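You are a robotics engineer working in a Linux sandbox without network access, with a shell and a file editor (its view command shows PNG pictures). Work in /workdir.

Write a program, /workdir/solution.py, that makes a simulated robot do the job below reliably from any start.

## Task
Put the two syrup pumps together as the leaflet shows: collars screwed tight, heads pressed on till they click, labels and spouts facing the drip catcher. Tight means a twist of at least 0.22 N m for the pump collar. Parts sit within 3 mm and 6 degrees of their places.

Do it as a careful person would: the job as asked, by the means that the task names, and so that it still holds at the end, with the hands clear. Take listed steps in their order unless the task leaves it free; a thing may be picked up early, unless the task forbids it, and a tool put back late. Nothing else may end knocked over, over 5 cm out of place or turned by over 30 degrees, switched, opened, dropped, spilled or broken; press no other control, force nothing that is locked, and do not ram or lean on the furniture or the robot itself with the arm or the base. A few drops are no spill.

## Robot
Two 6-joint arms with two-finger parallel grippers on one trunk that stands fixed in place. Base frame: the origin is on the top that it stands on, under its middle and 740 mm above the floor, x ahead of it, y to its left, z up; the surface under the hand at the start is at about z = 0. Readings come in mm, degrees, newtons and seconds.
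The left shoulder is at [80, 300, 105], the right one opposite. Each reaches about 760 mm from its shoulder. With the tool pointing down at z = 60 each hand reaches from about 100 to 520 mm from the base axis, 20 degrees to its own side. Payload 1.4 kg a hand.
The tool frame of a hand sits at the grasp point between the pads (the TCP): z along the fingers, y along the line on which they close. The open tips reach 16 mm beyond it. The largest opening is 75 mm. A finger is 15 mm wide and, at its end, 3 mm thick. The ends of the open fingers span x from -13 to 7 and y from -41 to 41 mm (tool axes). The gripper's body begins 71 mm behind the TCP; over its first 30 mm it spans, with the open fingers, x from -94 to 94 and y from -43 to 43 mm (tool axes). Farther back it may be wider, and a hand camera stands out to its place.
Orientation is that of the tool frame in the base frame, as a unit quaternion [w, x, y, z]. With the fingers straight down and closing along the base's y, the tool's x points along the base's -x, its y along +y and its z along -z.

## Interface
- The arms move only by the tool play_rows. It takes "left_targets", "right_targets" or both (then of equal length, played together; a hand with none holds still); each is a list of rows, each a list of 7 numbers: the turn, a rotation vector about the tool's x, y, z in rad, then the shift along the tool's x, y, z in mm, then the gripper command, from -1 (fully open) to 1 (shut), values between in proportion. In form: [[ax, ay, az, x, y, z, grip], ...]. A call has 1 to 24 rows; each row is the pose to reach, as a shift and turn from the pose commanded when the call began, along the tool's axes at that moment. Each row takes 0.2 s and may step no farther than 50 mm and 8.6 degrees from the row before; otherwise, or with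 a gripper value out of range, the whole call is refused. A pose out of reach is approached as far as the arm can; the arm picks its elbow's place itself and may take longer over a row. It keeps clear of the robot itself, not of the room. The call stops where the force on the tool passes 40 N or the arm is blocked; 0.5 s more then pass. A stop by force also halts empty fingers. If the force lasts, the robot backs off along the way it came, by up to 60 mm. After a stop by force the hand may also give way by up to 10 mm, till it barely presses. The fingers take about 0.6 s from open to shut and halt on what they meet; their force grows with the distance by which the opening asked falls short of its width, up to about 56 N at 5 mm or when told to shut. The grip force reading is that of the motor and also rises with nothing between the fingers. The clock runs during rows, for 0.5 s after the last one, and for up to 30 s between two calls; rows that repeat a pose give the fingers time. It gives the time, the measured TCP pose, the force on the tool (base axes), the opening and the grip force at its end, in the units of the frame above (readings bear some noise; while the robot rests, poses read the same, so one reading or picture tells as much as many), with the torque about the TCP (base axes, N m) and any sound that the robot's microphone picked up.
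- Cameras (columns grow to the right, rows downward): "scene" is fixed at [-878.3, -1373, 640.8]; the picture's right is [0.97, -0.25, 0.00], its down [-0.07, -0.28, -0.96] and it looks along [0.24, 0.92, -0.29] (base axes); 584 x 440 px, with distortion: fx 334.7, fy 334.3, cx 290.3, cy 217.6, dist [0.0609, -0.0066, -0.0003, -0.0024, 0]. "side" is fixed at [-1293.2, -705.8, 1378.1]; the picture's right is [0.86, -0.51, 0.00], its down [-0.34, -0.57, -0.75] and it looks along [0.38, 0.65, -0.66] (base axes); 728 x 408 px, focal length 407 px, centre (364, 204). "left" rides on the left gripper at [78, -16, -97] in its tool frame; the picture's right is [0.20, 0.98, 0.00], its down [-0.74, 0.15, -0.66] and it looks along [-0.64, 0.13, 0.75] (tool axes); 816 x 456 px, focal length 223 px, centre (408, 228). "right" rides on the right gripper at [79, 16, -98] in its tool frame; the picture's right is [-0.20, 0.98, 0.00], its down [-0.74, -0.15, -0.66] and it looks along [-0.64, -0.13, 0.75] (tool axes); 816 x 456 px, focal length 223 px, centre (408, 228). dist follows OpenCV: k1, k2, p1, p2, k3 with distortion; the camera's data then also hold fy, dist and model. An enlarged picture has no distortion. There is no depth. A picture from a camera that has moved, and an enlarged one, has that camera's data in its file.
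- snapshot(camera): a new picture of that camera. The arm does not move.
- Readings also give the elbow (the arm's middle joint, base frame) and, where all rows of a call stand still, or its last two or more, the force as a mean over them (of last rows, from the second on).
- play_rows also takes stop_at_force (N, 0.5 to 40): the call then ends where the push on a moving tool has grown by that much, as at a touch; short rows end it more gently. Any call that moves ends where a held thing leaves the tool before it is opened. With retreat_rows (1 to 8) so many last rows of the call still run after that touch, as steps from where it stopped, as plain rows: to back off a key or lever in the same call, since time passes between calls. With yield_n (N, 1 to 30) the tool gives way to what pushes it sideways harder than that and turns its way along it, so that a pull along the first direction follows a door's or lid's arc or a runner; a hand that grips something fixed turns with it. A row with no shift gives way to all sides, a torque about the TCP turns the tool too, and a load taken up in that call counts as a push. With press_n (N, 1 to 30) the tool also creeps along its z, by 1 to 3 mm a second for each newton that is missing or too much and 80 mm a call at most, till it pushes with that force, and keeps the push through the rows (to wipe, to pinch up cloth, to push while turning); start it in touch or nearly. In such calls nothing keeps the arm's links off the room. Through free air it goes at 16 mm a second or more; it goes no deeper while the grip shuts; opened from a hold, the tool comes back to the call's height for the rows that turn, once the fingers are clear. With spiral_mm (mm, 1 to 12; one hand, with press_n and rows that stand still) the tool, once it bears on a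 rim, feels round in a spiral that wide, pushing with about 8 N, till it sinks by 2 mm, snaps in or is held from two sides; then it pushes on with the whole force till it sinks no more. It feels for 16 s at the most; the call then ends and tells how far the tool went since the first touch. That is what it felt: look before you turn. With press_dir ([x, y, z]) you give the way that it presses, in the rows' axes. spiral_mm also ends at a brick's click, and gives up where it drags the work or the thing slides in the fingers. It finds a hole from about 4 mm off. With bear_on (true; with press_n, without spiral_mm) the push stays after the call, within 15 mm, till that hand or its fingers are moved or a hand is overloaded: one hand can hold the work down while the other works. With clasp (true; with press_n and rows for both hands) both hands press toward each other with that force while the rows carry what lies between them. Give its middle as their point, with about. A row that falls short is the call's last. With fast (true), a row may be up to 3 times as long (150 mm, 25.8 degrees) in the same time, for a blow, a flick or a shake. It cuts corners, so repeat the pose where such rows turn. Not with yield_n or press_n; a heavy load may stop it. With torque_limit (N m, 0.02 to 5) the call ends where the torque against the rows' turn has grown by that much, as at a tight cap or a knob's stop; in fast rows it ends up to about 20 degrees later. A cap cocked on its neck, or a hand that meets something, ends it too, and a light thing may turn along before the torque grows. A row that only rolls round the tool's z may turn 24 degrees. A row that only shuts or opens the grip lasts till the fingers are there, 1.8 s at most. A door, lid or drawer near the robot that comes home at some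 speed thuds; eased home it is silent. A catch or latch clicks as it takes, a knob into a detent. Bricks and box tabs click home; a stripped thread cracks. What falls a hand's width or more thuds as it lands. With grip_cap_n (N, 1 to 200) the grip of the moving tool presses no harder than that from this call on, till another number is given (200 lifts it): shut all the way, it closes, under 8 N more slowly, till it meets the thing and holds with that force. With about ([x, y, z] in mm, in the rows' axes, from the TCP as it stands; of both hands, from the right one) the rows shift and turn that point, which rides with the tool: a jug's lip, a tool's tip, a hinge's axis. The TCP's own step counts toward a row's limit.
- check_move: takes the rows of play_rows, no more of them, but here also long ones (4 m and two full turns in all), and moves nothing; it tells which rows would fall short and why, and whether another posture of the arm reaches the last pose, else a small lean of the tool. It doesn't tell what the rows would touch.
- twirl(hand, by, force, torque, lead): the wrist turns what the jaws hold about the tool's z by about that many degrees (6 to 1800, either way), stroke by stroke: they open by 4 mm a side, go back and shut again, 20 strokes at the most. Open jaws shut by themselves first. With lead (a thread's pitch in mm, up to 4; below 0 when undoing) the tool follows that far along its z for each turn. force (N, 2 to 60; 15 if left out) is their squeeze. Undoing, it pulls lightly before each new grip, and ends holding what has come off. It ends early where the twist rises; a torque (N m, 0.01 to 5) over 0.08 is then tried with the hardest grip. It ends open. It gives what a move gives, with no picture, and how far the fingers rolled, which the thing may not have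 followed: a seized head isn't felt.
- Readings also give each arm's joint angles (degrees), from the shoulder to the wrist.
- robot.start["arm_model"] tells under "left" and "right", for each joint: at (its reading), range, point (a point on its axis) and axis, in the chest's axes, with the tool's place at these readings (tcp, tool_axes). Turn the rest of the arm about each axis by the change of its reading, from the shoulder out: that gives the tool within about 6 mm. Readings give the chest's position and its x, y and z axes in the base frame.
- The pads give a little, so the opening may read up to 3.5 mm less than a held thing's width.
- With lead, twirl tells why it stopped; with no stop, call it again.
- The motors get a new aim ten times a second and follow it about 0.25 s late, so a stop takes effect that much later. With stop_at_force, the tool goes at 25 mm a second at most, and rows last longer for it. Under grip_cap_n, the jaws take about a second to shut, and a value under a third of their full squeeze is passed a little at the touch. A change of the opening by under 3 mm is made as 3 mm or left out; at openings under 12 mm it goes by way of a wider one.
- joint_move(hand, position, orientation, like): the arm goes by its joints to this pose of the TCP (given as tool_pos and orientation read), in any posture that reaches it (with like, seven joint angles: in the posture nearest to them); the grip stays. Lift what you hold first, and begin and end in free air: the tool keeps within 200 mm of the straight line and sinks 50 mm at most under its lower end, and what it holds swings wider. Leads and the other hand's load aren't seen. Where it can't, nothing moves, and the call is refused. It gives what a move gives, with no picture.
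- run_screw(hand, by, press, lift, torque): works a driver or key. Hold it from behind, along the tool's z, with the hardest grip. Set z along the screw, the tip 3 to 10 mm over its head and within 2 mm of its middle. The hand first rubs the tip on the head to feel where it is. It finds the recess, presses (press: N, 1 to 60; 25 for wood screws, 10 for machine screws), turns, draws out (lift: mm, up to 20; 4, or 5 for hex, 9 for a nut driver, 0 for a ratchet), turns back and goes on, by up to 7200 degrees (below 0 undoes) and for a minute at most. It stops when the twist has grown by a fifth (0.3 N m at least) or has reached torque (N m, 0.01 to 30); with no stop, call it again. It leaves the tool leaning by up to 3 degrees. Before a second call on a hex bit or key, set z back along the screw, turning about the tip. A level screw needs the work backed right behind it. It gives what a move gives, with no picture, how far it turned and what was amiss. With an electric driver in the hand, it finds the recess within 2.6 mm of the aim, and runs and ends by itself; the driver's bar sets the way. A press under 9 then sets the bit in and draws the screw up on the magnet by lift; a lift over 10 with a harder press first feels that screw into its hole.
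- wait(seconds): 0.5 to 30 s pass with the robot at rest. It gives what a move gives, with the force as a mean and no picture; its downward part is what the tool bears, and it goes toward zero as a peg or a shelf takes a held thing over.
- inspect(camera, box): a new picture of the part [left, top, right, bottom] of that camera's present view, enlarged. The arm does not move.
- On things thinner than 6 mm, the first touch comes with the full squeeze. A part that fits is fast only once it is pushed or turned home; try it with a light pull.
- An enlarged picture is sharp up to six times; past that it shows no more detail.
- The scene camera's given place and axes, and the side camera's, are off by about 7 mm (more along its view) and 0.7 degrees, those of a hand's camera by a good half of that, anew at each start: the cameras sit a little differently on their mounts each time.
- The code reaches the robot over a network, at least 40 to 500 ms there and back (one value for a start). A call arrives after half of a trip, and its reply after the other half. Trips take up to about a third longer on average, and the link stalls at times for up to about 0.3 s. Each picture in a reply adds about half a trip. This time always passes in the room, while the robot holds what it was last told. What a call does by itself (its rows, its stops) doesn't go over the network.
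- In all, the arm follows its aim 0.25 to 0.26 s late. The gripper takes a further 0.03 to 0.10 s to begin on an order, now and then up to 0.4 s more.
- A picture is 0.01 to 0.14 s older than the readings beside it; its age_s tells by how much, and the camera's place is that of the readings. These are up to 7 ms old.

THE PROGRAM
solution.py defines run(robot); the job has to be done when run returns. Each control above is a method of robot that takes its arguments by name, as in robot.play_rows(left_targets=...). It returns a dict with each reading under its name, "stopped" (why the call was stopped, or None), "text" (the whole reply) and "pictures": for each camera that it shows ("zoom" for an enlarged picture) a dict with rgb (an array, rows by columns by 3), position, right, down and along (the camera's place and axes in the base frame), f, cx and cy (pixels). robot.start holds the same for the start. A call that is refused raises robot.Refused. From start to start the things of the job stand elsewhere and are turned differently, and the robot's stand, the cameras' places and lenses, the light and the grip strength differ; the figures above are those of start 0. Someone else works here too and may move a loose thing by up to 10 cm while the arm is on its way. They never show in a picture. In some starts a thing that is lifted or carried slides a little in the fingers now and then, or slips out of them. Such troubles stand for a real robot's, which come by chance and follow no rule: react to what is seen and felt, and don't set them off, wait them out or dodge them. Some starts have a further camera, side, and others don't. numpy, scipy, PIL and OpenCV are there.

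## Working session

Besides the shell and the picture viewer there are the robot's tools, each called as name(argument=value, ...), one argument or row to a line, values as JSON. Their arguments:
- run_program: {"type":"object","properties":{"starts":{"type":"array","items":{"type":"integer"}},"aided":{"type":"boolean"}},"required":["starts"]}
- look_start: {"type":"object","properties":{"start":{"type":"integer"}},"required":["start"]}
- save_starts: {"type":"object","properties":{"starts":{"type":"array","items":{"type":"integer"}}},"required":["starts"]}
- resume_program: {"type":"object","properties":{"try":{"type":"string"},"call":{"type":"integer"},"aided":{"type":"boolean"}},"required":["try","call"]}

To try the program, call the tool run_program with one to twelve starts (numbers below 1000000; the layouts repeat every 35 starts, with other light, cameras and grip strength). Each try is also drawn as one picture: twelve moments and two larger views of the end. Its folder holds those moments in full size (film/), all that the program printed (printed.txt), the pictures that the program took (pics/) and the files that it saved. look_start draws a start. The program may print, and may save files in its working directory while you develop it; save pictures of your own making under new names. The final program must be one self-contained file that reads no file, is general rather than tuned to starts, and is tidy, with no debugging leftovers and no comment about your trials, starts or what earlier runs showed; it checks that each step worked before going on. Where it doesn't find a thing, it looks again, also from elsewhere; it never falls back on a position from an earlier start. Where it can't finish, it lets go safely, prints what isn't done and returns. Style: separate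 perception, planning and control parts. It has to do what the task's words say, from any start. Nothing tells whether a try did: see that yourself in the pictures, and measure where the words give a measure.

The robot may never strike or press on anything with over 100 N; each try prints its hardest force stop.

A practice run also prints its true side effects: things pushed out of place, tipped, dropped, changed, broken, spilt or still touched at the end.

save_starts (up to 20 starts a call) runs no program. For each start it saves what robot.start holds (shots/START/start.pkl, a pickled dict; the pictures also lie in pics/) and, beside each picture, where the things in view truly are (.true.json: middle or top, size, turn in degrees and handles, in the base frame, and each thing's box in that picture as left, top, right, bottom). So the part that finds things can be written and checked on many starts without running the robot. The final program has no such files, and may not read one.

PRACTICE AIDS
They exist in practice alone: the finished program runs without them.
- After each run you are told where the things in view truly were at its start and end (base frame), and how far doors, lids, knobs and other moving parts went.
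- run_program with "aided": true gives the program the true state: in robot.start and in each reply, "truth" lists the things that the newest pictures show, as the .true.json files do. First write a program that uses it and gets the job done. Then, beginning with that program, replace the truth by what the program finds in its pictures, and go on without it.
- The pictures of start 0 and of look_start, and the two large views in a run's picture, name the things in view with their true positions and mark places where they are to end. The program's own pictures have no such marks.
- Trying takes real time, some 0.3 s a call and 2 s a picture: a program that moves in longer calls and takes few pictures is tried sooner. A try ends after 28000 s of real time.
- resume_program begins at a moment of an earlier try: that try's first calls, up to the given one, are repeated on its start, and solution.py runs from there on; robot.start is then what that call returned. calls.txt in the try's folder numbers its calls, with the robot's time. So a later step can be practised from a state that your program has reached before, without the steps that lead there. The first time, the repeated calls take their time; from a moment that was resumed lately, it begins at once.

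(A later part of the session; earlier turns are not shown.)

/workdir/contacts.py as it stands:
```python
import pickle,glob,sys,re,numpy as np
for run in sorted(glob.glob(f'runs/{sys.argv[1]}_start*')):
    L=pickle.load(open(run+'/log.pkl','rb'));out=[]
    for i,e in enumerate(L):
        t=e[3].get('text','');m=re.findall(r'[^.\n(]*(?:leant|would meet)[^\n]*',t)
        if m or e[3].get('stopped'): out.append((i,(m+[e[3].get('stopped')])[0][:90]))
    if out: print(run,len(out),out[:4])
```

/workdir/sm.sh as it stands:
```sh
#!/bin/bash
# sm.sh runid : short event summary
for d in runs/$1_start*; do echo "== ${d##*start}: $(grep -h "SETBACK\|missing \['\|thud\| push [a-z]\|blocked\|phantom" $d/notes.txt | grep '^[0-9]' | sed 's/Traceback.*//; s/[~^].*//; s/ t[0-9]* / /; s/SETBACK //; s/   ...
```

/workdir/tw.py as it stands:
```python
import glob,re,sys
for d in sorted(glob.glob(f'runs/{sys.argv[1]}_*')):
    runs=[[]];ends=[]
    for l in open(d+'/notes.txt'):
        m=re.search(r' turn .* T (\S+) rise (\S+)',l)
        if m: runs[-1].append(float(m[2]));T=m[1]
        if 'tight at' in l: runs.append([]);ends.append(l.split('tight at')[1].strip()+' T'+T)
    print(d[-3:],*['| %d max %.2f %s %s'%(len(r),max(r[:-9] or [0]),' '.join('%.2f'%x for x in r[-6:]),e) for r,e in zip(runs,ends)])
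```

```bash
cd /workdir && export OMP_NUM_THREADS=1 && ./sm.sh 043 | tail -60; python3 tw.py 043; python3 contacts.py 043 | tail -30
```

```text
== 185: 
== 186: 
== 187: 1162 the head isn't where it was;
== 188: 46 the catcher isn't where it was, Place(plumb(stand.pose @ ;
== 189: 
== 190: 360 the honey jar isn't where it was step();
== 191: 51 the catcher slipped out of the fingers;
== 192: 107 the stand isn't where it was;
== 193: 
== 194: 
== 56: 43 the catcher lies otherwise than planned forr, Place(plumb;
== 58: 
185 | 108 max 0.07 -0.03 0.04 0.19 0.36 0.42 0.62 122.9 jar -1.2 T0.69 | 117 max 0.08 -0.04 0.00 0.10 0.35 0.39 0.49 123.2 jar -1.1 T0.56
186 | 105 max 0.07 -0.04 -0.01 0.16 0.33 0.43 0.45 123.0 jar -0.2 T0.52 | 109 max 0.07 0.02 0.04 0.27 0.35 0.48 0.53 123.0 jar -2.0 T0.62
187 | 102 max 0.05 -0.04 0.02 0.15 0.37 0.44 0.60 122.7 jar -1.2 T0.68 | 120 max 0.06 0.36 0.38 0.32 0.30 0.29 0.38 123.3 jar -1.6 T0.46
188 | 112 max 0.07 -0.05 0.01 0.04 0.24 0.38 0.49 123.1 jar -1.2 T0.57 | 105 max 0.07 0.00 0.02 0.15 0.35 0.40 0.49 123.4 jar -1.4 T0.57
189 | 106 max 0.10 0.01 0.23 0.27 0.38 0.46 0.49 123.1 jar -0.4 T0.56 | 122 max 0.08 0.00 0.03 0.04 0.18 0.39 0.46 123.3 jar -1.6 T0.53
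190 | 109 max 0.08 0.09 0.26 0.35 0.35 0.39 0.50 123.6 jar -0.3 T0.60 | 114 max 0.06 0.03 0.10 0.24 0.38 0.41 0.54 123.0 jar -1.2 T0.60
191 | 106 max 0.07 0.02 0.03 0.12 0.28 0.40 0.52 123.1 jar -1.3 T0.60 | 109 max 0.07 0.02 0.06 0.20 0.30 0.41 0.48 122.8 jar -1.2 T0.57
192 | 114 max 0.06 -0.01 0.01 0.13 0.32 0.39 0.49 123.5 jar -1.6 T0.57 | 95 max 0.06 -0.07 0.03 0.07 0.23 0.40 0.51 123.2 jar -1.2 T0.59
193 | 114 max 0.08 0.08 0.23 0.33 0.33 0.36 0.49 122.9 jar 0.4 T0.58 | 120 max 0.08 -0.02 0.01 0.16 0.27 0.34 0.52 123.2 jar -1.0 T0.62
194 | 114 max 0.07 0.03 0.11 0.34 0.26 0.39 0.51 123.1 jar -0.9 T0.59 | 108 max 0.06 -0.01 0.11 0.22 0.29 0.40 0.52 123.3 jar -1.6 T0.59
t56 | 106 max 0.06 0.04 0.01 0.14 0.33 0.40 0.51 123.4 jar -1.4 T0.59 | 115 max 0.06 0.03 0.04 0.14 0.35 0.37 0.49 123.1 jar -2.2 T0.56
t58 | 98 max 0.08 0.01 0.04 0.35 0.35 0.44 0.51 123.4 jar -2.1 T0.60 | 104 max 0.04 0.26 0.30 0.29 0.32 0.37 0.49 122.9 jar -0.5 T0.54
runs/043_start191 1 [(51, 'stopped in row 8 (left hand): the held thing left the tool; the commanded pose is now the ')]
```

```bash
cd /workdir && export OMP_NUM_THREADS=1 && cat build.sh && ./build.sh && cp solution.py /tmp/final.py && python3 unused.py; grep -n "note(\|_tb\|truth\|open(" solution.py | head; wc solution.py; awk '{ if (length($0)>m) m=length($0) } END {print m}' solution.py
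```

```text
#!/bin/bash
# usage: build.sh [extra dev files]; without any, the note(...) lines are stripped
cd /workdir; python3 - "$@" <<'P'
import glob,sys,re
s='\n\n'.join(open(f).read() for f in sorted(glob.glob('src/[a-z]_*.py')))
if not sys.argv[1:]: s=re.sub(r'^ *note\(.*\n','',s,flags=re.M)
for f in sys.argv[1:]: s+='\n'+open(f).read()
open('solution.py','w').write(s);compile(s,'solution.py','exec')
P
unused local __init__ total 1047
130 0 3083
2215:    def open(self, opening):
2467:    arm.open(arm.opening + 2 + spare)
2481:    arm.open(move.grasp.hold.width + SPARE_OPENING)
2528:    giver.open(giver.opening + SPARE_OPENING)
2585:    arm.open(FULL_OPENING)
2601:    arm.open(FULL_OPENING)
  3083  18053 155842 solution.py
130
```

```bash
cd /workdir && sed -n 1,560p solution.py
```

```text
"""Assembles the two syrup pumps of the leaflet with a two-armed robot.

Parts of this file:
  geometry     poses, arm kinematics and the shapes of the parts
  perception   self-calibration, finding the parts, measuring their poses
  planning     clearance checks, paths, grasps and ways to bring a part to its place
  control      arm motions and the skills that pick, fit, screw and press
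  job          the steps of the leaflet in their order, each one checked

Lengths are in mm, angles in degrees, forces in N. A pose is a 4 x 4 matrix in the base frame.
"""
import itertools
from contextlib import suppress
from dataclasses import dataclass, field, replace
from functools import cached_property, lru_cache, partial

import cv2
import numpy as np
from scipy import ndimage
from scipy.sparse.csgraph import dijkstra
from scipy.spatial.transform import Rotation

# ======================================================================================
# Geometry: poses and kinematics
# ======================================================================================

HANDS = ("left", "right")
SIDE = {"left": 1, "right": -1}
OTHER = {"left": "right", "right": "left"}
UP = np.array([0.0, 0.0, 1.0])
TOOL_DOWN = np.diag([-1.0, 1.0, -1.0])
JOINT_LOW = np.array([-148.0, -88.0, 2.0, -88.0, 2.0, -118.0])
JOINT_HIGH = np.array([173.0, 118.0, 175.0, 88.0, 178.0, 118.0])
SHOULDER_OFFSET, UPPER_ARM, FOREARM, WRIST_DROP = 20.0, 264.0, (245.0, 60.0), 74.0
WRIST_TO_TCP = np.array([-44.0, 0.0, -166.3])
JOINT_STIFFNESS = np.array([1.4, 1.4, 1.4, 0.175, 0.175, 0.175])
JOINT_STICKING = np.array([0.25, 0.4, 0.5, 0.55, 0.3, 0.25])
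FULL_OPENING = 75.0


def turn(axis, degrees):
    """Rotation matrices about the x (0), y (1) or z (2) axis."""
    angle = np.radians(np.asarray(degrees, float))
    i, j = (axis + 1) % 3, (axis + 2) % 3
    rotation = np.zeros(angle.shape + (3, 3))
    rotation[..., axis, axis] = 1.0
    rotation[..., i, i] = rotation[..., j, j] = np.cos(angle)
    rotation[..., j, i] = np.sin(angle)
    rotation[..., i, j] = -np.sin(angle)
    return rotation


def pose(rotation=np.eye(3), position=(0.0, 0.0, 0.0)):
    rotation, position = np.asarray(rotation, float), np.asarray(position, float)
    result = np.zeros(np.broadcast_shapes(rotation.shape[:-2], position.shape[:-1]) + (4, 4))
    result[..., :3, :3], result[..., :3, 3], result[..., 3, 3] = rotation, position, 1.0
    return result


def shift(x=0.0, y=0.0, z=0.0):
    return pose(position=(x, y, z))


def upright(x, y, z=0.0, yaw=0.0):
    return pose(turn(2, yaw), (x, y, z))


def inverse(frame):
    back = np.swapaxes(frame[..., :3, :3], -1, -2)
    return pose(back, -np.einsum("...ij,...j->...i", back, frame[..., :3, 3]))


def apply(frame, points):
    """Points given in a frame, expressed in that frame's parent."""
    return np.asarray(points, float) @ frame[:3, :3].T + frame[:3, 3]


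def moved(frame, offset):
    """The frame shifted along the base axes."""
    return pose(frame[..., :3, :3], frame[..., :3, 3] + np.asarray(offset, float))


def spun(frame, centre, degrees):
    """The frame turned about the vertical through a point."""
    return shift(*centre) @ pose(turn(2, degrees)) @ shift(*-np.asarray(centre)) @ frame


def small_motion(vector):
    """The pose given by a rotation vector in degrees and a shift."""
    return pose(Rotation.from_rotvec(vector[..., :3], degrees=True).as_matrix(), vector[..., 3:])


def rotation_vector(rotation):
    return Rotation.from_matrix(rotation).as_rotvec(degrees=True)


def difference(a, b):
    """Turn and shift from pose b to pose a, along the base axes."""
    return np.concatenate([rotation_vector(a[..., :3, :3] @ np.swapaxes(b[..., :3, :3], -1, -2)),
                           a[..., :3, 3] - b[..., :3, 3]], -1)


def blend(a, b, share):
    """Poses on the straight way from a to b."""
    step = np.multiply.outer(share, difference(b, a))
    return pose(small_motion(step)[..., :3, :3] @ a[:3, :3], a[:3, 3] + step[..., 3:])


def norm(vectors):
    return np.linalg.norm(vectors, axis=-1)


def unit(vectors):
    return vectors / np.maximum(norm(vectors), 1e-12)[..., None]


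def wrap(degrees, period=360.0):
    return (degrees + period / 2) % period - period / 2


def yaw_of(frame):
    return float(np.degrees(np.arctan2(frame[1, 0], frame[0, 0])))


def lean_of(frame):
    """Angle between the frame's z and the vertical."""
    return float(np.degrees(np.arccos(np.clip(frame[2, 2], -1.0, 1.0))))


def plumb(frame):
    """The frame with its z made vertical."""
    return upright(*frame[:3, 3], yaw_of(frame))


def arm_base(hand):
    return np.array([60.0, 300.0 * SIDE[hand], 105.0])


def arm_frames(hand, joints):
    """For joint angles (..., 6): a point on each joint's axis, the axes, and the tool pose."""
    q, side = np.moveaxis(np.asarray(joints, float), -1, 0), SIDE[hand]
    swing = turn(2, -side * q[0])
    upper = swing @ turn(1, q[1])
    fore = upper @ turn(1, q[2] - 90)
    wrist = fore @ turn(1, q[3] - 90)
    palm = wrist @ turn(0, side * (q[4] - 90))
    tool = palm @ turn(2, side * q[5])
    shoulder = arm_base(hand) + swing[..., 0] * SHOULDER_OFFSET
    elbow = shoulder + upper[..., 2] * UPPER_ARM
    bend = elbow + fore[..., 0] * FOREARM[0] + fore[..., 2] * FOREARM[1]
    centre = bend - wrist[..., 2] * WRIST_DROP
    points = np.stack([shoulder - swing[..., 0] * SHOULDER_OFFSET, shoulder, elbow, bend, centre, centre], -2)
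    axes = np.stack([-side * swing[..., 2], swing[..., 1], swing[..., 1], swing[..., 1],
                     side * wrist[..., 0], side * palm[..., 2]], -2)
    return points, axes, pose(tool @ TOOL_DOWN, centre + tool @ WRIST_TO_TCP)


def tool_pose(hand, joints):
    return arm_frames(hand, joints)[2]


def joint_angles(hand, tool):
    """Joint angles (..., 6) that give the tool poses; NaN where the arm is too short."""
    side, rotation = SIDE[hand], tool[..., :3, :3] @ TOOL_DOWN
    centre = tool[..., :3, 3] - rotation @ WRIST_TO_TCP - arm_base(hand)
    swing = np.degrees(np.arctan2(centre[..., 1], centre[..., 0]))
    local = turn(2, -swing) @ rotation
    pitch = np.arctan2(local[..., 0, 2], local[..., 2, 2])
    sideways = np.degrees(np.arcsin(np.clip(-local[..., 1, 2], -1.0, 1.0)))
    roll = np.degrees(np.arctan2(local[..., 1, 0], local[..., 1, 1]))
    out = np.hypot(centre[..., 0], centre[..., 1]) - SHOULDER_OFFSET + WRIST_DROP * np.sin(pitch)
    high = centre[..., 2] + WRIST_DROP * np.cos(pitch)
    forearm = np.hypot(*FOREARM)
    cosine = (out ** 2 + high ** 2 - UPPER_ARM ** 2 - forearm ** 2) / (2 * UPPER_ARM * forearm)
    fold = np.arccos(np.where(np.abs(cosine) <= 1, cosine, np.nan))
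    shoulder = np.degrees(np.arctan2(out, high)
                          - np.arctan2(forearm * np.sin(fold), UPPER_ARM + forearm * np.cos(fold)))
    elbow = np.degrees(fold + np.arctan2(FOREARM[1], FOREARM[0]))
    return np.stack([-side * swing, shoulder, elbow, np.degrees(pitch) + 180 - shoulder - elbow,
                     90 + side * sideways, side * roll], -1)


def joint_margin(joints):
    """Degrees left to the nearest end of a joint's range; negative when out of reach."""
    return np.nan_to_num(np.minimum(joints - JOINT_LOW, JOINT_HIGH - joints).min(-1), nan=-99.0)


def levers(hand, joints, point):
    """The matrix that turns a force and a torque (N m) at a point of the tool into joint torques."""
    points, axes, tool = arm_frames(hand, joints)
    return np.hstack([np.cross(axes, apply(tool, point) - points) / 1000, axes])


def gravity_torques(hand, joints):
    """Torque (N m) that the arm's own weight puts on each joint."""
    points, axes, tool = arm_frames(hand, joints)
    centres = [(points[..., k, :] + points[..., k + 1, :]) / 2 for k in (1, 2, 3, 4)]
    centres.append(points[..., 5, :] + tool[..., :3, :3] @ (15.0, 0.0, 60.0))
    torques = np.zeros(np.shape(joints))
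    for link, (centre, mass) in enumerate(zip(centres, (1.2, 1.0, 0.45, 0.35, 0.7)), start=1):
        moment = np.cross(centre[..., None, :] - points, -UP * mass * 9.81e-3)
        torques += (moment * axes).sum(-1) * (np.arange(6) <= link)
    return torques


# ======================================================================================
# Geometry: shapes
# ======================================================================================


class Loft:
    """A solid whose cross-sections along z are rounded rectangles.

    A section is (z, half length, half width, corner radius, middle x, middle y).
    """

    def __init__(self, sections, frame=np.eye(4)):
        self.sections, self.frame = np.array(sorted(map(tuple, sections)), float), frame

    def section_at(self, z):
        return [np.interp(z, self.sections[:, 0], column) for column in self.sections.T[1:]]

    def distance(self, points):
        x, y, z = np.moveaxis(apply(inverse(self.frame), points), -1, 0)
        half_x, half_y, radius, middle_x, middle_y = self.section_at(z)

        def corner(a, b):
            return np.hypot(np.maximum(a, 0), np.maximum(b, 0)) + np.minimum(np.maximum(a, b), 0)

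        flat = corner(np.abs(x - middle_x) - half_x + radius, np.abs(y - middle_y) - half_y + radius) - radius
        return corner(flat, np.maximum(self.sections[0, 0] - z, z - self.sections[-1, 0]))

    def corners(self, z):
        """Middles of the four corner arcs at a height, and their radius."""
        half_x, half_y, radius, middle_x, middle_y = self.section_at(z)
        reach = np.array([[1, 1], [-1, 1], [-1, -1], [1, -1]]) * (half_x - radius, half_y - radius)
        return np.column_stack([reach + (middle_x, middle_y), np.full(4, z)]), radius

    def outline(self, z):
        middles, radius = self.corners(z)
        angles = np.radians(np.linspace(0, 90, 13) + 90 * np.arange(4)[:, None])
        arcs = middles[:, None] + radius * np.stack([np.cos(angles), np.sin(angles), 0 * angles], -1)
        return apply(self.frame, np.vstack([*arcs, arcs[0, :1]]))

    def creases(self):
        """The heights at which the outline is a sharp edge."""
        steps = np.diff(self.sections[:, :3], axis=0)
        slopes = np.degrees(np.arctan2(steps[:, 1:], steps[:, :1]))
        return self.sections[np.r_[True, np.abs(np.diff(slopes, axis=0)).max(1) > 30, True], 0]

    def ribs(self):
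        """The lengthwise edges, each as a cone: its two ends and their radii."""
        found = []
        for low, high in zip(self.sections[:-1, 0], self.sections[1:, 0]):
            (starts, start_radius), (ends, end_radius) = self.corners(low), self.corners(high)
            found += [(*apply(self.frame, a), *apply(self.frame, b), start_radius, end_radius)
                      for a, b in zip(starts, ends)]
        return sorted(set(found))

    def surface(self, spacing):
        low, high = self.sections[[0, -1], 0]
        levels = np.linspace(low, high, int((high - low) / spacing) + 2)
        points = [along_line(self.outline(z), spacing)[0] for z in levels]
        for rim in points[0], points[-1]:
            middle, rings = rim.mean(0), int(norm(rim - rim.mean(0)).max() / spacing) + 1
            points += [middle + (rim[::rings // (k + 1)] - middle) * k / rings for k in range(rings)]
        return np.vstack(points + [self.outline(z)[6::13] for z in (low, high)])


def along_line(line, spacing):
    """Evenly spaced points on a polyline, and its direction at each."""
    steps = np.diff(line, axis=0)
    lengths = np.concatenate([[0], np.cumsum(norm(steps))])
    count = max(int(lengths[-1] / spacing), 1)
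    at = (np.arange(count) + 0.5) / count * lengths[-1]
    index = np.clip(np.searchsorted(lengths, at) - 1, 0, len(steps) - 1)
    return line[index] + unit(steps[index]) * (at - lengths[index])[:, None], unit(steps[index])


def lathe(*profile, frame=np.eye(4)):
    """A round solid from (z, radius) pairs."""
    return Loft([(z, radius, radius, radius, 0, 0) for z, radius in profile], frame)


def slab(*layers, radius=0.0, frame=np.eye(4)):
    """A block from (z, (least x, most x), (least y, most y)) layers."""
    return Loft([(z, (x[1] - x[0]) / 2, (y[1] - y[0]) / 2, radius, sum(x) / 2, sum(y) / 2)
                 for z, x, y in layers], frame)


def box(x, y, z, radius=0.0):
    return slab((z[0], x, y), (z[1], x, y), radius=radius)


def rod(start, end, radius):
    way = np.subtract(end, start, dtype=float)
    return lathe((0, radius), (norm(way), radius),
                 frame=pose(Rotation.align_vectors([way], [UP])[0].as_matrix(), start))


def patch(corner, first_side, second_side):
    """The outline of a printed rectangle."""
    return np.add(corner, np.array([[0, 0], [1, 0], [1, 1], [0, 1], [0, 0]]) @ np.array([first_side, second_side]))


class Shape:
    """The form of one kind of thing: solids less hollows, and the edges that pictures show of it."""

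    def __init__(self, solids, hollows=(), marks=()):
        self.solids, self.hollows, self.marks = solids, hollows, marks
        outlines = np.vstack([solid.outline(z) for solid in solids for z in solid.sections[:, 0]])
        self.low, self.high = outlines.min(0), outlines.max(0)
        self.middle, self.radius = (self.low + self.high) / 2, norm(self.high - self.low) / 2
        self.step = max(0.6, (np.prod(self.high - self.low) / 4e5) ** (1 / 3))

    def exact_distance(self, points):
        solid = np.min([solid.distance(points) for solid in self.solids], 0)
        return np.max([solid] + [-hollow.distance(points) for hollow in self.hollows], 0)

    @cached_property
    def grid(self):
        axes = [np.arange(low, high + self.step, self.step) for low, high in zip(self.low, self.high)]
        return self.exact_distance(np.stack(np.meshgrid(*axes, indexing="ij"), -1)).astype(np.float32)

    def distance(self, points):
        """Signed distance of points, given in the shape's frame, from its surface."""
        boxed = np.clip(points, self.low, self.high)
        inner = ndimage.map_coordinates(self.grid, np.moveaxis((boxed - self.low) / self.step, -1, 0),
                                        order=1, mode="nearest")
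        outer = norm(points - boxed)
        return np.where(outer > 0, np.hypot(np.maximum(inner, 0), outer), inner)

    def blocks(self, points, eye, margin):
        """Which points are hidden from the eye by the shape, grown by the margin."""
        way = eye - points + 1e-9
        ends = np.stack([(self.low - margin - points) / way, (self.high + margin - points) / way])
        first, last = np.maximum(ends.min(0).max(1), 0), np.minimum(ends.max(0).min(1), 1)
        hidden, crossing = np.zeros(len(points), bool), first < last
        share = first[crossing, None] + (last - first)[crossing, None] * np.linspace(0, 1, 36 if self.radius < 100 else 60) ** 1.4
        probes = points[crossing, None] + share[..., None] * way[crossing, None]
        hidden[crossing] = self.distance(probes).min(1, initial=np.inf) < margin
        return hidden

    @cached_property
    def fixed_edges(self):
        """Points a millimetre apart on the outlines, and their directions."""
        lines = [solid.outline(z) for solid in self.solids for z in solid.creases()]
        lines += [hollow.outline(z) for hollow in self.hollows for z in hollow.sections[:, 0]]
        points, ways = (np.vstack(part) for part in zip(*(along_line(line, 1.0) for line in lines)))
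        on_surface = np.abs(self.exact_distance(points)) < 0.35
        return points[on_surface], ways[on_surface]

    @cached_property
    def mark_edges(self):
        """For each mark: points a millimetre apart on its outline, their directions, and the way it faces."""
        return [(*along_line(mark, 1.0), unit(np.cross(*np.diff(mark[:3], axis=0)))) for mark in self.marks]

    @cached_property
    def ribs(self):
        return np.array([rib for solid in self.solids for rib in solid.ribs()])

    def edges(self, eye, spacing):
        """Points on the edges, contours and marks as seen from the eye, and their directions."""
        start, end, radii = self.ribs[:, :3], self.ribs[:, 3:6], self.ribs[:, 6:]
        length, axis = norm(end - start), unit(end - start)
        height = ((eye - start) * axis).sum(1)
        outward = eye - start - height[:, None] * axis
        cosine = (radii[:, 0] + (radii[:, 1] - radii[:, 0]) * height / length) / norm(outward)
        stride = max(int(round(spacing)), 1)
        found = [(self.fixed_edges[0][::stride], self.fixed_edges[1][::stride])]
        for points, ways, normal in self.mark_edges:
            plain = np.flatnonzero(unit(eye - points) @ normal > 0.3)[::stride]
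            found.append((points[plain], ways[plain]))
        for k in np.flatnonzero(np.abs(cosine) < 1):
            sideways = np.sqrt(1 - cosine[k] ** 2) * np.cross(axis[k], unit(outward[k]))
            for side in (1, -1) if radii[k].any() else (0,):
                normal = cosine[k] * unit(outward[k]) + side * sideways
                found.append(along_line(np.array([start[k], end[k]]) + np.outer(radii[k], normal), stride))
        return np.vstack([part[0] for part in found]), np.vstack([part[1] for part in found])

    @cached_property
    def skins(self):
        """For each solid, points that cover its outside."""
        spacing = np.clip(self.radius / 9, 4.0, 12.0)
        skins = [solid.surface(spacing) for solid in self.solids]
        return [skin[np.unique(np.round(skin / spacing * 3), axis=0, return_index=True)[1]] for skin in skins]

    @cached_property
    def surface(self):
        points = np.vstack(self.skins)
        return points[np.abs(self.exact_distance(points)) < 0.5]


@dataclass(eq=False)
class Body:
    """A shape at a place."""
    shape: Shape
    pose: np.ndarray

    @property
    def middle(self):
        return apply(self.pose, self.shape.middle)

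    @property
    def points(self):
        return apply(self.pose, self.shape.surface)

    @property
    def bounds(self):
        reach = np.abs(self.pose[:3, :3]) @ (self.shape.high - self.shape.low) / 2
        return self.middle - reach, self.middle + reach

    def distance(self, points):
        return self.shape.distance(apply(inverse(self.pose), points))

    def hides(self, points, eye, margin):
        back = inverse(self.pose)
        return self.shape.blocks(apply(back, points), apply(back, eye), margin)


def span(half, middle=0.0):
    return middle - half, middle + half


def centred(count):
    return np.arange(count) - (count - 1) / 2


SOCKET_X, SOCKET_Y, STAND_FLOOR, STAND_TOP, TRAY_Y, TRAY_RIM = 46.0, 30.1, 8.0, 48.0, -31.7, 15.0
JAR_TOP, BARREL_SEAT, BARREL_TOP, BORE_FLOOR = 134.0, 118.0, 133.0, 65.0
SPRING_TOP, PLUNGER_TOP, COLLAR_TOP, HEAD_TOP = 30.0, 75.0, 31.0, 27.0
COIL_RADIUS, COIL_PITCH, WIRE_RADIUS = 6.25, 3.69, 0.8
BARS, BAR_PITCH, BAR_LENGTH, BAR_TOP = 16, 9.253, 44.1, 17.5
DRAINER_FLOOR, DRAINER_SOCKET_X = 8.0, -28.0
LABEL = patch((-20, -28, 58), (40, 0, 0), (0, 0, 34))
SPOUT = rod((0, 0, 20.6), (0, -49.9, 18), 3.55)
IN_TRAY, ON_RIM = shift(0, TRAY_Y, STAND_FLOOR), shift(0, TRAY_Y - 19, TRAY_RIM)
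TRAY_WALL = ((STAND_FLOOR, 4), (10.5, 4), (TRAY_RIM, 2))

JAR = Shape([Loft([(1, 27.9, 27.9, 9.1, 0, 0), (111, 27.9, 27.9, 9.1, 0, 0), (119, 25.6, 25.6, 9.1, 0, 0)]),
             lathe((119, 16.3), (JAR_TOP, 16.3))],
            [lathe((5, 11.7), (131, 11.7), (JAR_TOP, 13.75), (JAR_TOP + 9, 13.75))])
SHAPES = {
    "stand": Shape(
        [box(span(87.3), span(65.4), (0, 7), radius=1.5),
         slab(*[(z, span(85.2), (-64.2, wall - 64.2)) for z, wall in TRAY_WALL]),
         slab(*[(z, (-85.2, wall - 85.2), (-64.2, -3)) for z, wall in TRAY_WALL]),
         slab(*[(z, (85.2 - wall, 85.2), (-64.2, -3)) for z, wall in TRAY_WALL])]
        + [box(span(33, x), span(33, SOCKET_Y), (STAND_FLOOR, STAND_TOP)) for x in (-SOCKET_X, SOCKET_X)],
        [slab(*[(z, span(half, x), span(half, SOCKET_Y))
                for z, half in ((STAND_FLOOR, 28.8), (43, 28.8), (STAND_TOP, 31.2), (60, 31.2))])
         for x in (-SOCKET_X, SOCKET_X)],
        [patch((x - 23, SOCKET_Y - 33, 28.8), (46, 0, 0), (0, 0, 12)) for x in (-SOCKET_X, SOCKET_X)]),
    "catcher": Shape([box(span(79.8), span(26.5), (0, 16), radius=2)],
                     marks=[patch((x - 2.6, -BAR_LENGTH / 2, BAR_TOP), (5.2, 0, 0), (0, BAR_LENGTH, 0))
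                            for x in BAR_PITCH * centred(BARS)]),
    "brown jar": JAR,
    "honey jar": JAR,
    "barrel": Shape([lathe((0, 2.8), (3, 4), (52, 4), (63, 11.05), (BARREL_SEAT, 11.05)),
                     lathe((BARREL_SEAT, 16.2), (121, 16.2)), lathe((121, 11.5), (BARREL_TOP, 11.5))],
                    [lathe((BORE_FLOOR, 8.25), (130.3, 8.25), (BARREL_TOP, 10.05), (BARREL_TOP + 9, 10.05))]),
    "spring": Shape([lathe((0, 6.8), (29, 6.8))], [lathe((-9, 5.7), (29, 5.7), (38, 5.7))]),
    "plunger": Shape([lathe((0, 7.9), (19.4, 7.9)), lathe((19.4, 4.05), (73.1, 4.05), (PLUNGER_TOP, 2.8))]),
    "collar": Shape([lathe((0, 21), (29, 21), (COLLAR_TOP, 19.05))],
                    [lathe((-9, 18.1), (0, 18.1), (18, 0.1)), lathe((19, 0.1), (COLLAR_TOP, 4.9), (40, 4.9))]),
    "head": Shape([lathe((0, 9.05), (15, 9.05)), lathe((15, 14.05), (25, 14.05), (HEAD_TOP, 12.05)),
                   SPOUT, rod((0, -49.9, 18), (0, -55.3, 11), 3.55)],
                  [lathe((-9, 4.3), (0, 4.3), (12, 4.3))]),
    "drainer": Shape([box(span(110), span(30), (0, DRAINER_FLOOR)),
                      lathe((DRAINER_FLOOR, 4), (14, 4), (19, 1.8), frame=shift(-84)),
                      lathe((DRAINER_FLOOR, 12.4), (24, 12.4), frame=shift(DRAINER_SOCKET_X)),
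                      lathe((DRAINER_FLOOR, 12), (18, 12), frame=shift(28)),
                      lathe((DRAINER_FLOOR, 8.3), (48, 8.3), frame=shift(84))],
                     [lathe((DRAINER_FLOOR, 9.2), (24, 9.2), (40, 9.2), frame=shift(x)) for x in (DRAINER_SOCKET_X, 28)]),
    "leaflet": Shape([slab((3, span(210), (-97, -91)), (265, span(210), (53, 59))), box(span(210), span(96), (0, 3))]),
}

FINGER = Shape([slab((16, (-13, 7), (0, 3)), (-55, (-94, 8), (0, 21)), (-71, (-94, 8), (0, 21)))])
PALM = Shape([box((-88, 2), span(50), (-100, -71)), lathe((-195, 30), (-95, 30), frame=shift(-44))])
HAND_CAMERA = Shape([box((72, 102), span(32), (-124, -92)), rod((-15, 0, -122), (80, 0, -112), 8)])
LINK_LENGTHS, LINK_RADII = (UPPER_ARM, FOREARM[1], FOREARM[0], WRIST_DROP, 70.0), (50.0, 50.0, 35.0, 36.0, 37.0)
LINKS = [Shape([lathe((-radius * 0.7, radius), (length + radius * 0.7, radius))])
         for length, radius in zip(LINK_LENGTHS, LINK_RADII)]
ARM_FOOT = Shape([lathe((0, 46), (140, 46)), box(span(38), span(102), (0, 3))])
TRUNK = Shape([lathe((0, 57), (62, 57), (75, 44), (108, 44)), rod((0, 0, 100), (-80, 0, 400), 32)])
ROBOT_BASE = [Body(TRUNK, shift())] + [Body(ARM_FOOT, shift(*arm_base(hand)[:2])) for hand in HANDS]


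def finger_bodies(tool, opening):
    return [Body(FINGER, tool @ pose(np.diag([1.0, side, 1.0]), (0, side * opening / 2, 0))) for side in (1, -1)]


def hand_bodies(tool, opening):
    return finger_bodies(tool, opening) + [Body(PALM, tool)]


def link_frames(hand, joints):
    """Poses of upper arm, knuckle, forearm, wrist and wrist motor, each with its z along that link."""
    points, axes, _ = arm_frames(hand, joints)
    (_, shoulder, elbow, bend, wrist, _), across = np.moveaxis(points, -2, 0), axes[..., 1, :]
    knuckle = elbow + FOREARM[1] * unit(FOREARM[1] * (bend - elbow) + FOREARM[0] * np.cross(bend - elbow, across))
    starts = (shoulder, elbow, knuckle, bend, wrist + 10 * unit(bend - wrist))
    ways = map(unit, (elbow - shoulder, knuckle - elbow, bend - knuckle, wrist - bend, SIDE[hand] * axes[..., 4, :]))
    return [pose(np.stack([np.cross(across, way), across, way], -1), start) for start, way in zip(starts, ways)]


def link_bodies(hand, joints):
    return [Body(link, frame) for link, frame in zip(LINKS, link_frames(hand, joints))]


def arm_bodies(hand, joints, tool, opening):
    return hand_bodies(tool, opening) + [Body(HAND_CAMERA, tool)] + link_bodies(hand, joints)


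# ======================================================================================
# Perception: pictures and self-calibration
# ======================================================================================

CAMERA_MOUNT = {
    "left": pose(Rotation.from_matrix([[0.2030, -0.7384, -0.6431], [0.9792, 0.1531, 0.1332],
                                       [0.0, -0.6567, 0.7541]]).as_matrix(), (78.85, -15.65, -97.15)),
    "right": pose(Rotation.from_matrix([[-0.2030, -0.7384, -0.6431], [0.9792, -0.1531, -0.1332],
                                        [0.0, -0.6567, 0.7541]]).as_matrix(), (78.55, 17.85, -98.75)),
}
WIDE_SIZE, WIDE_FOCAL = np.array([816, 456]), 223.0


@dataclass
class View:
    """One picture of a hand camera, with the state of that arm."""
    hand: str
    rgb: np.ndarray
    focal: float
    centre: np.ndarray
    joints: np.ndarray
    play: float
    opening: float
    camera: np.ndarray = None
    mount: np.ndarray = None
    robot: list = ()
    cache: dict = field(default_factory=dict)

    @property
    def eye(self):
        return self.camera[:3, 3]

    def own_hand(self):
        return hand_bodies(self.camera @ inverse(self.mount), self.opening)

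    def project(self, points):
        """Pixel coordinates (OpenCV's convention) and depths of base-frame points."""
        local = (points - self.camera[:3, 3]) @ self.camera[:3, :3]
        depth = local[..., 2]
        return local[..., :2] / np.maximum(depth, 1.0)[..., None] * self.focal + self.centre, depth

    def rays(self, pixels):
        """Directions, in the camera's frame, of the rays through pixels."""
        flat = (np.asarray(pixels, float) - self.centre) / self.focal
        return unit(np.concatenate([flat, np.ones(flat.shape[:-1] + (1,))], -1))
```

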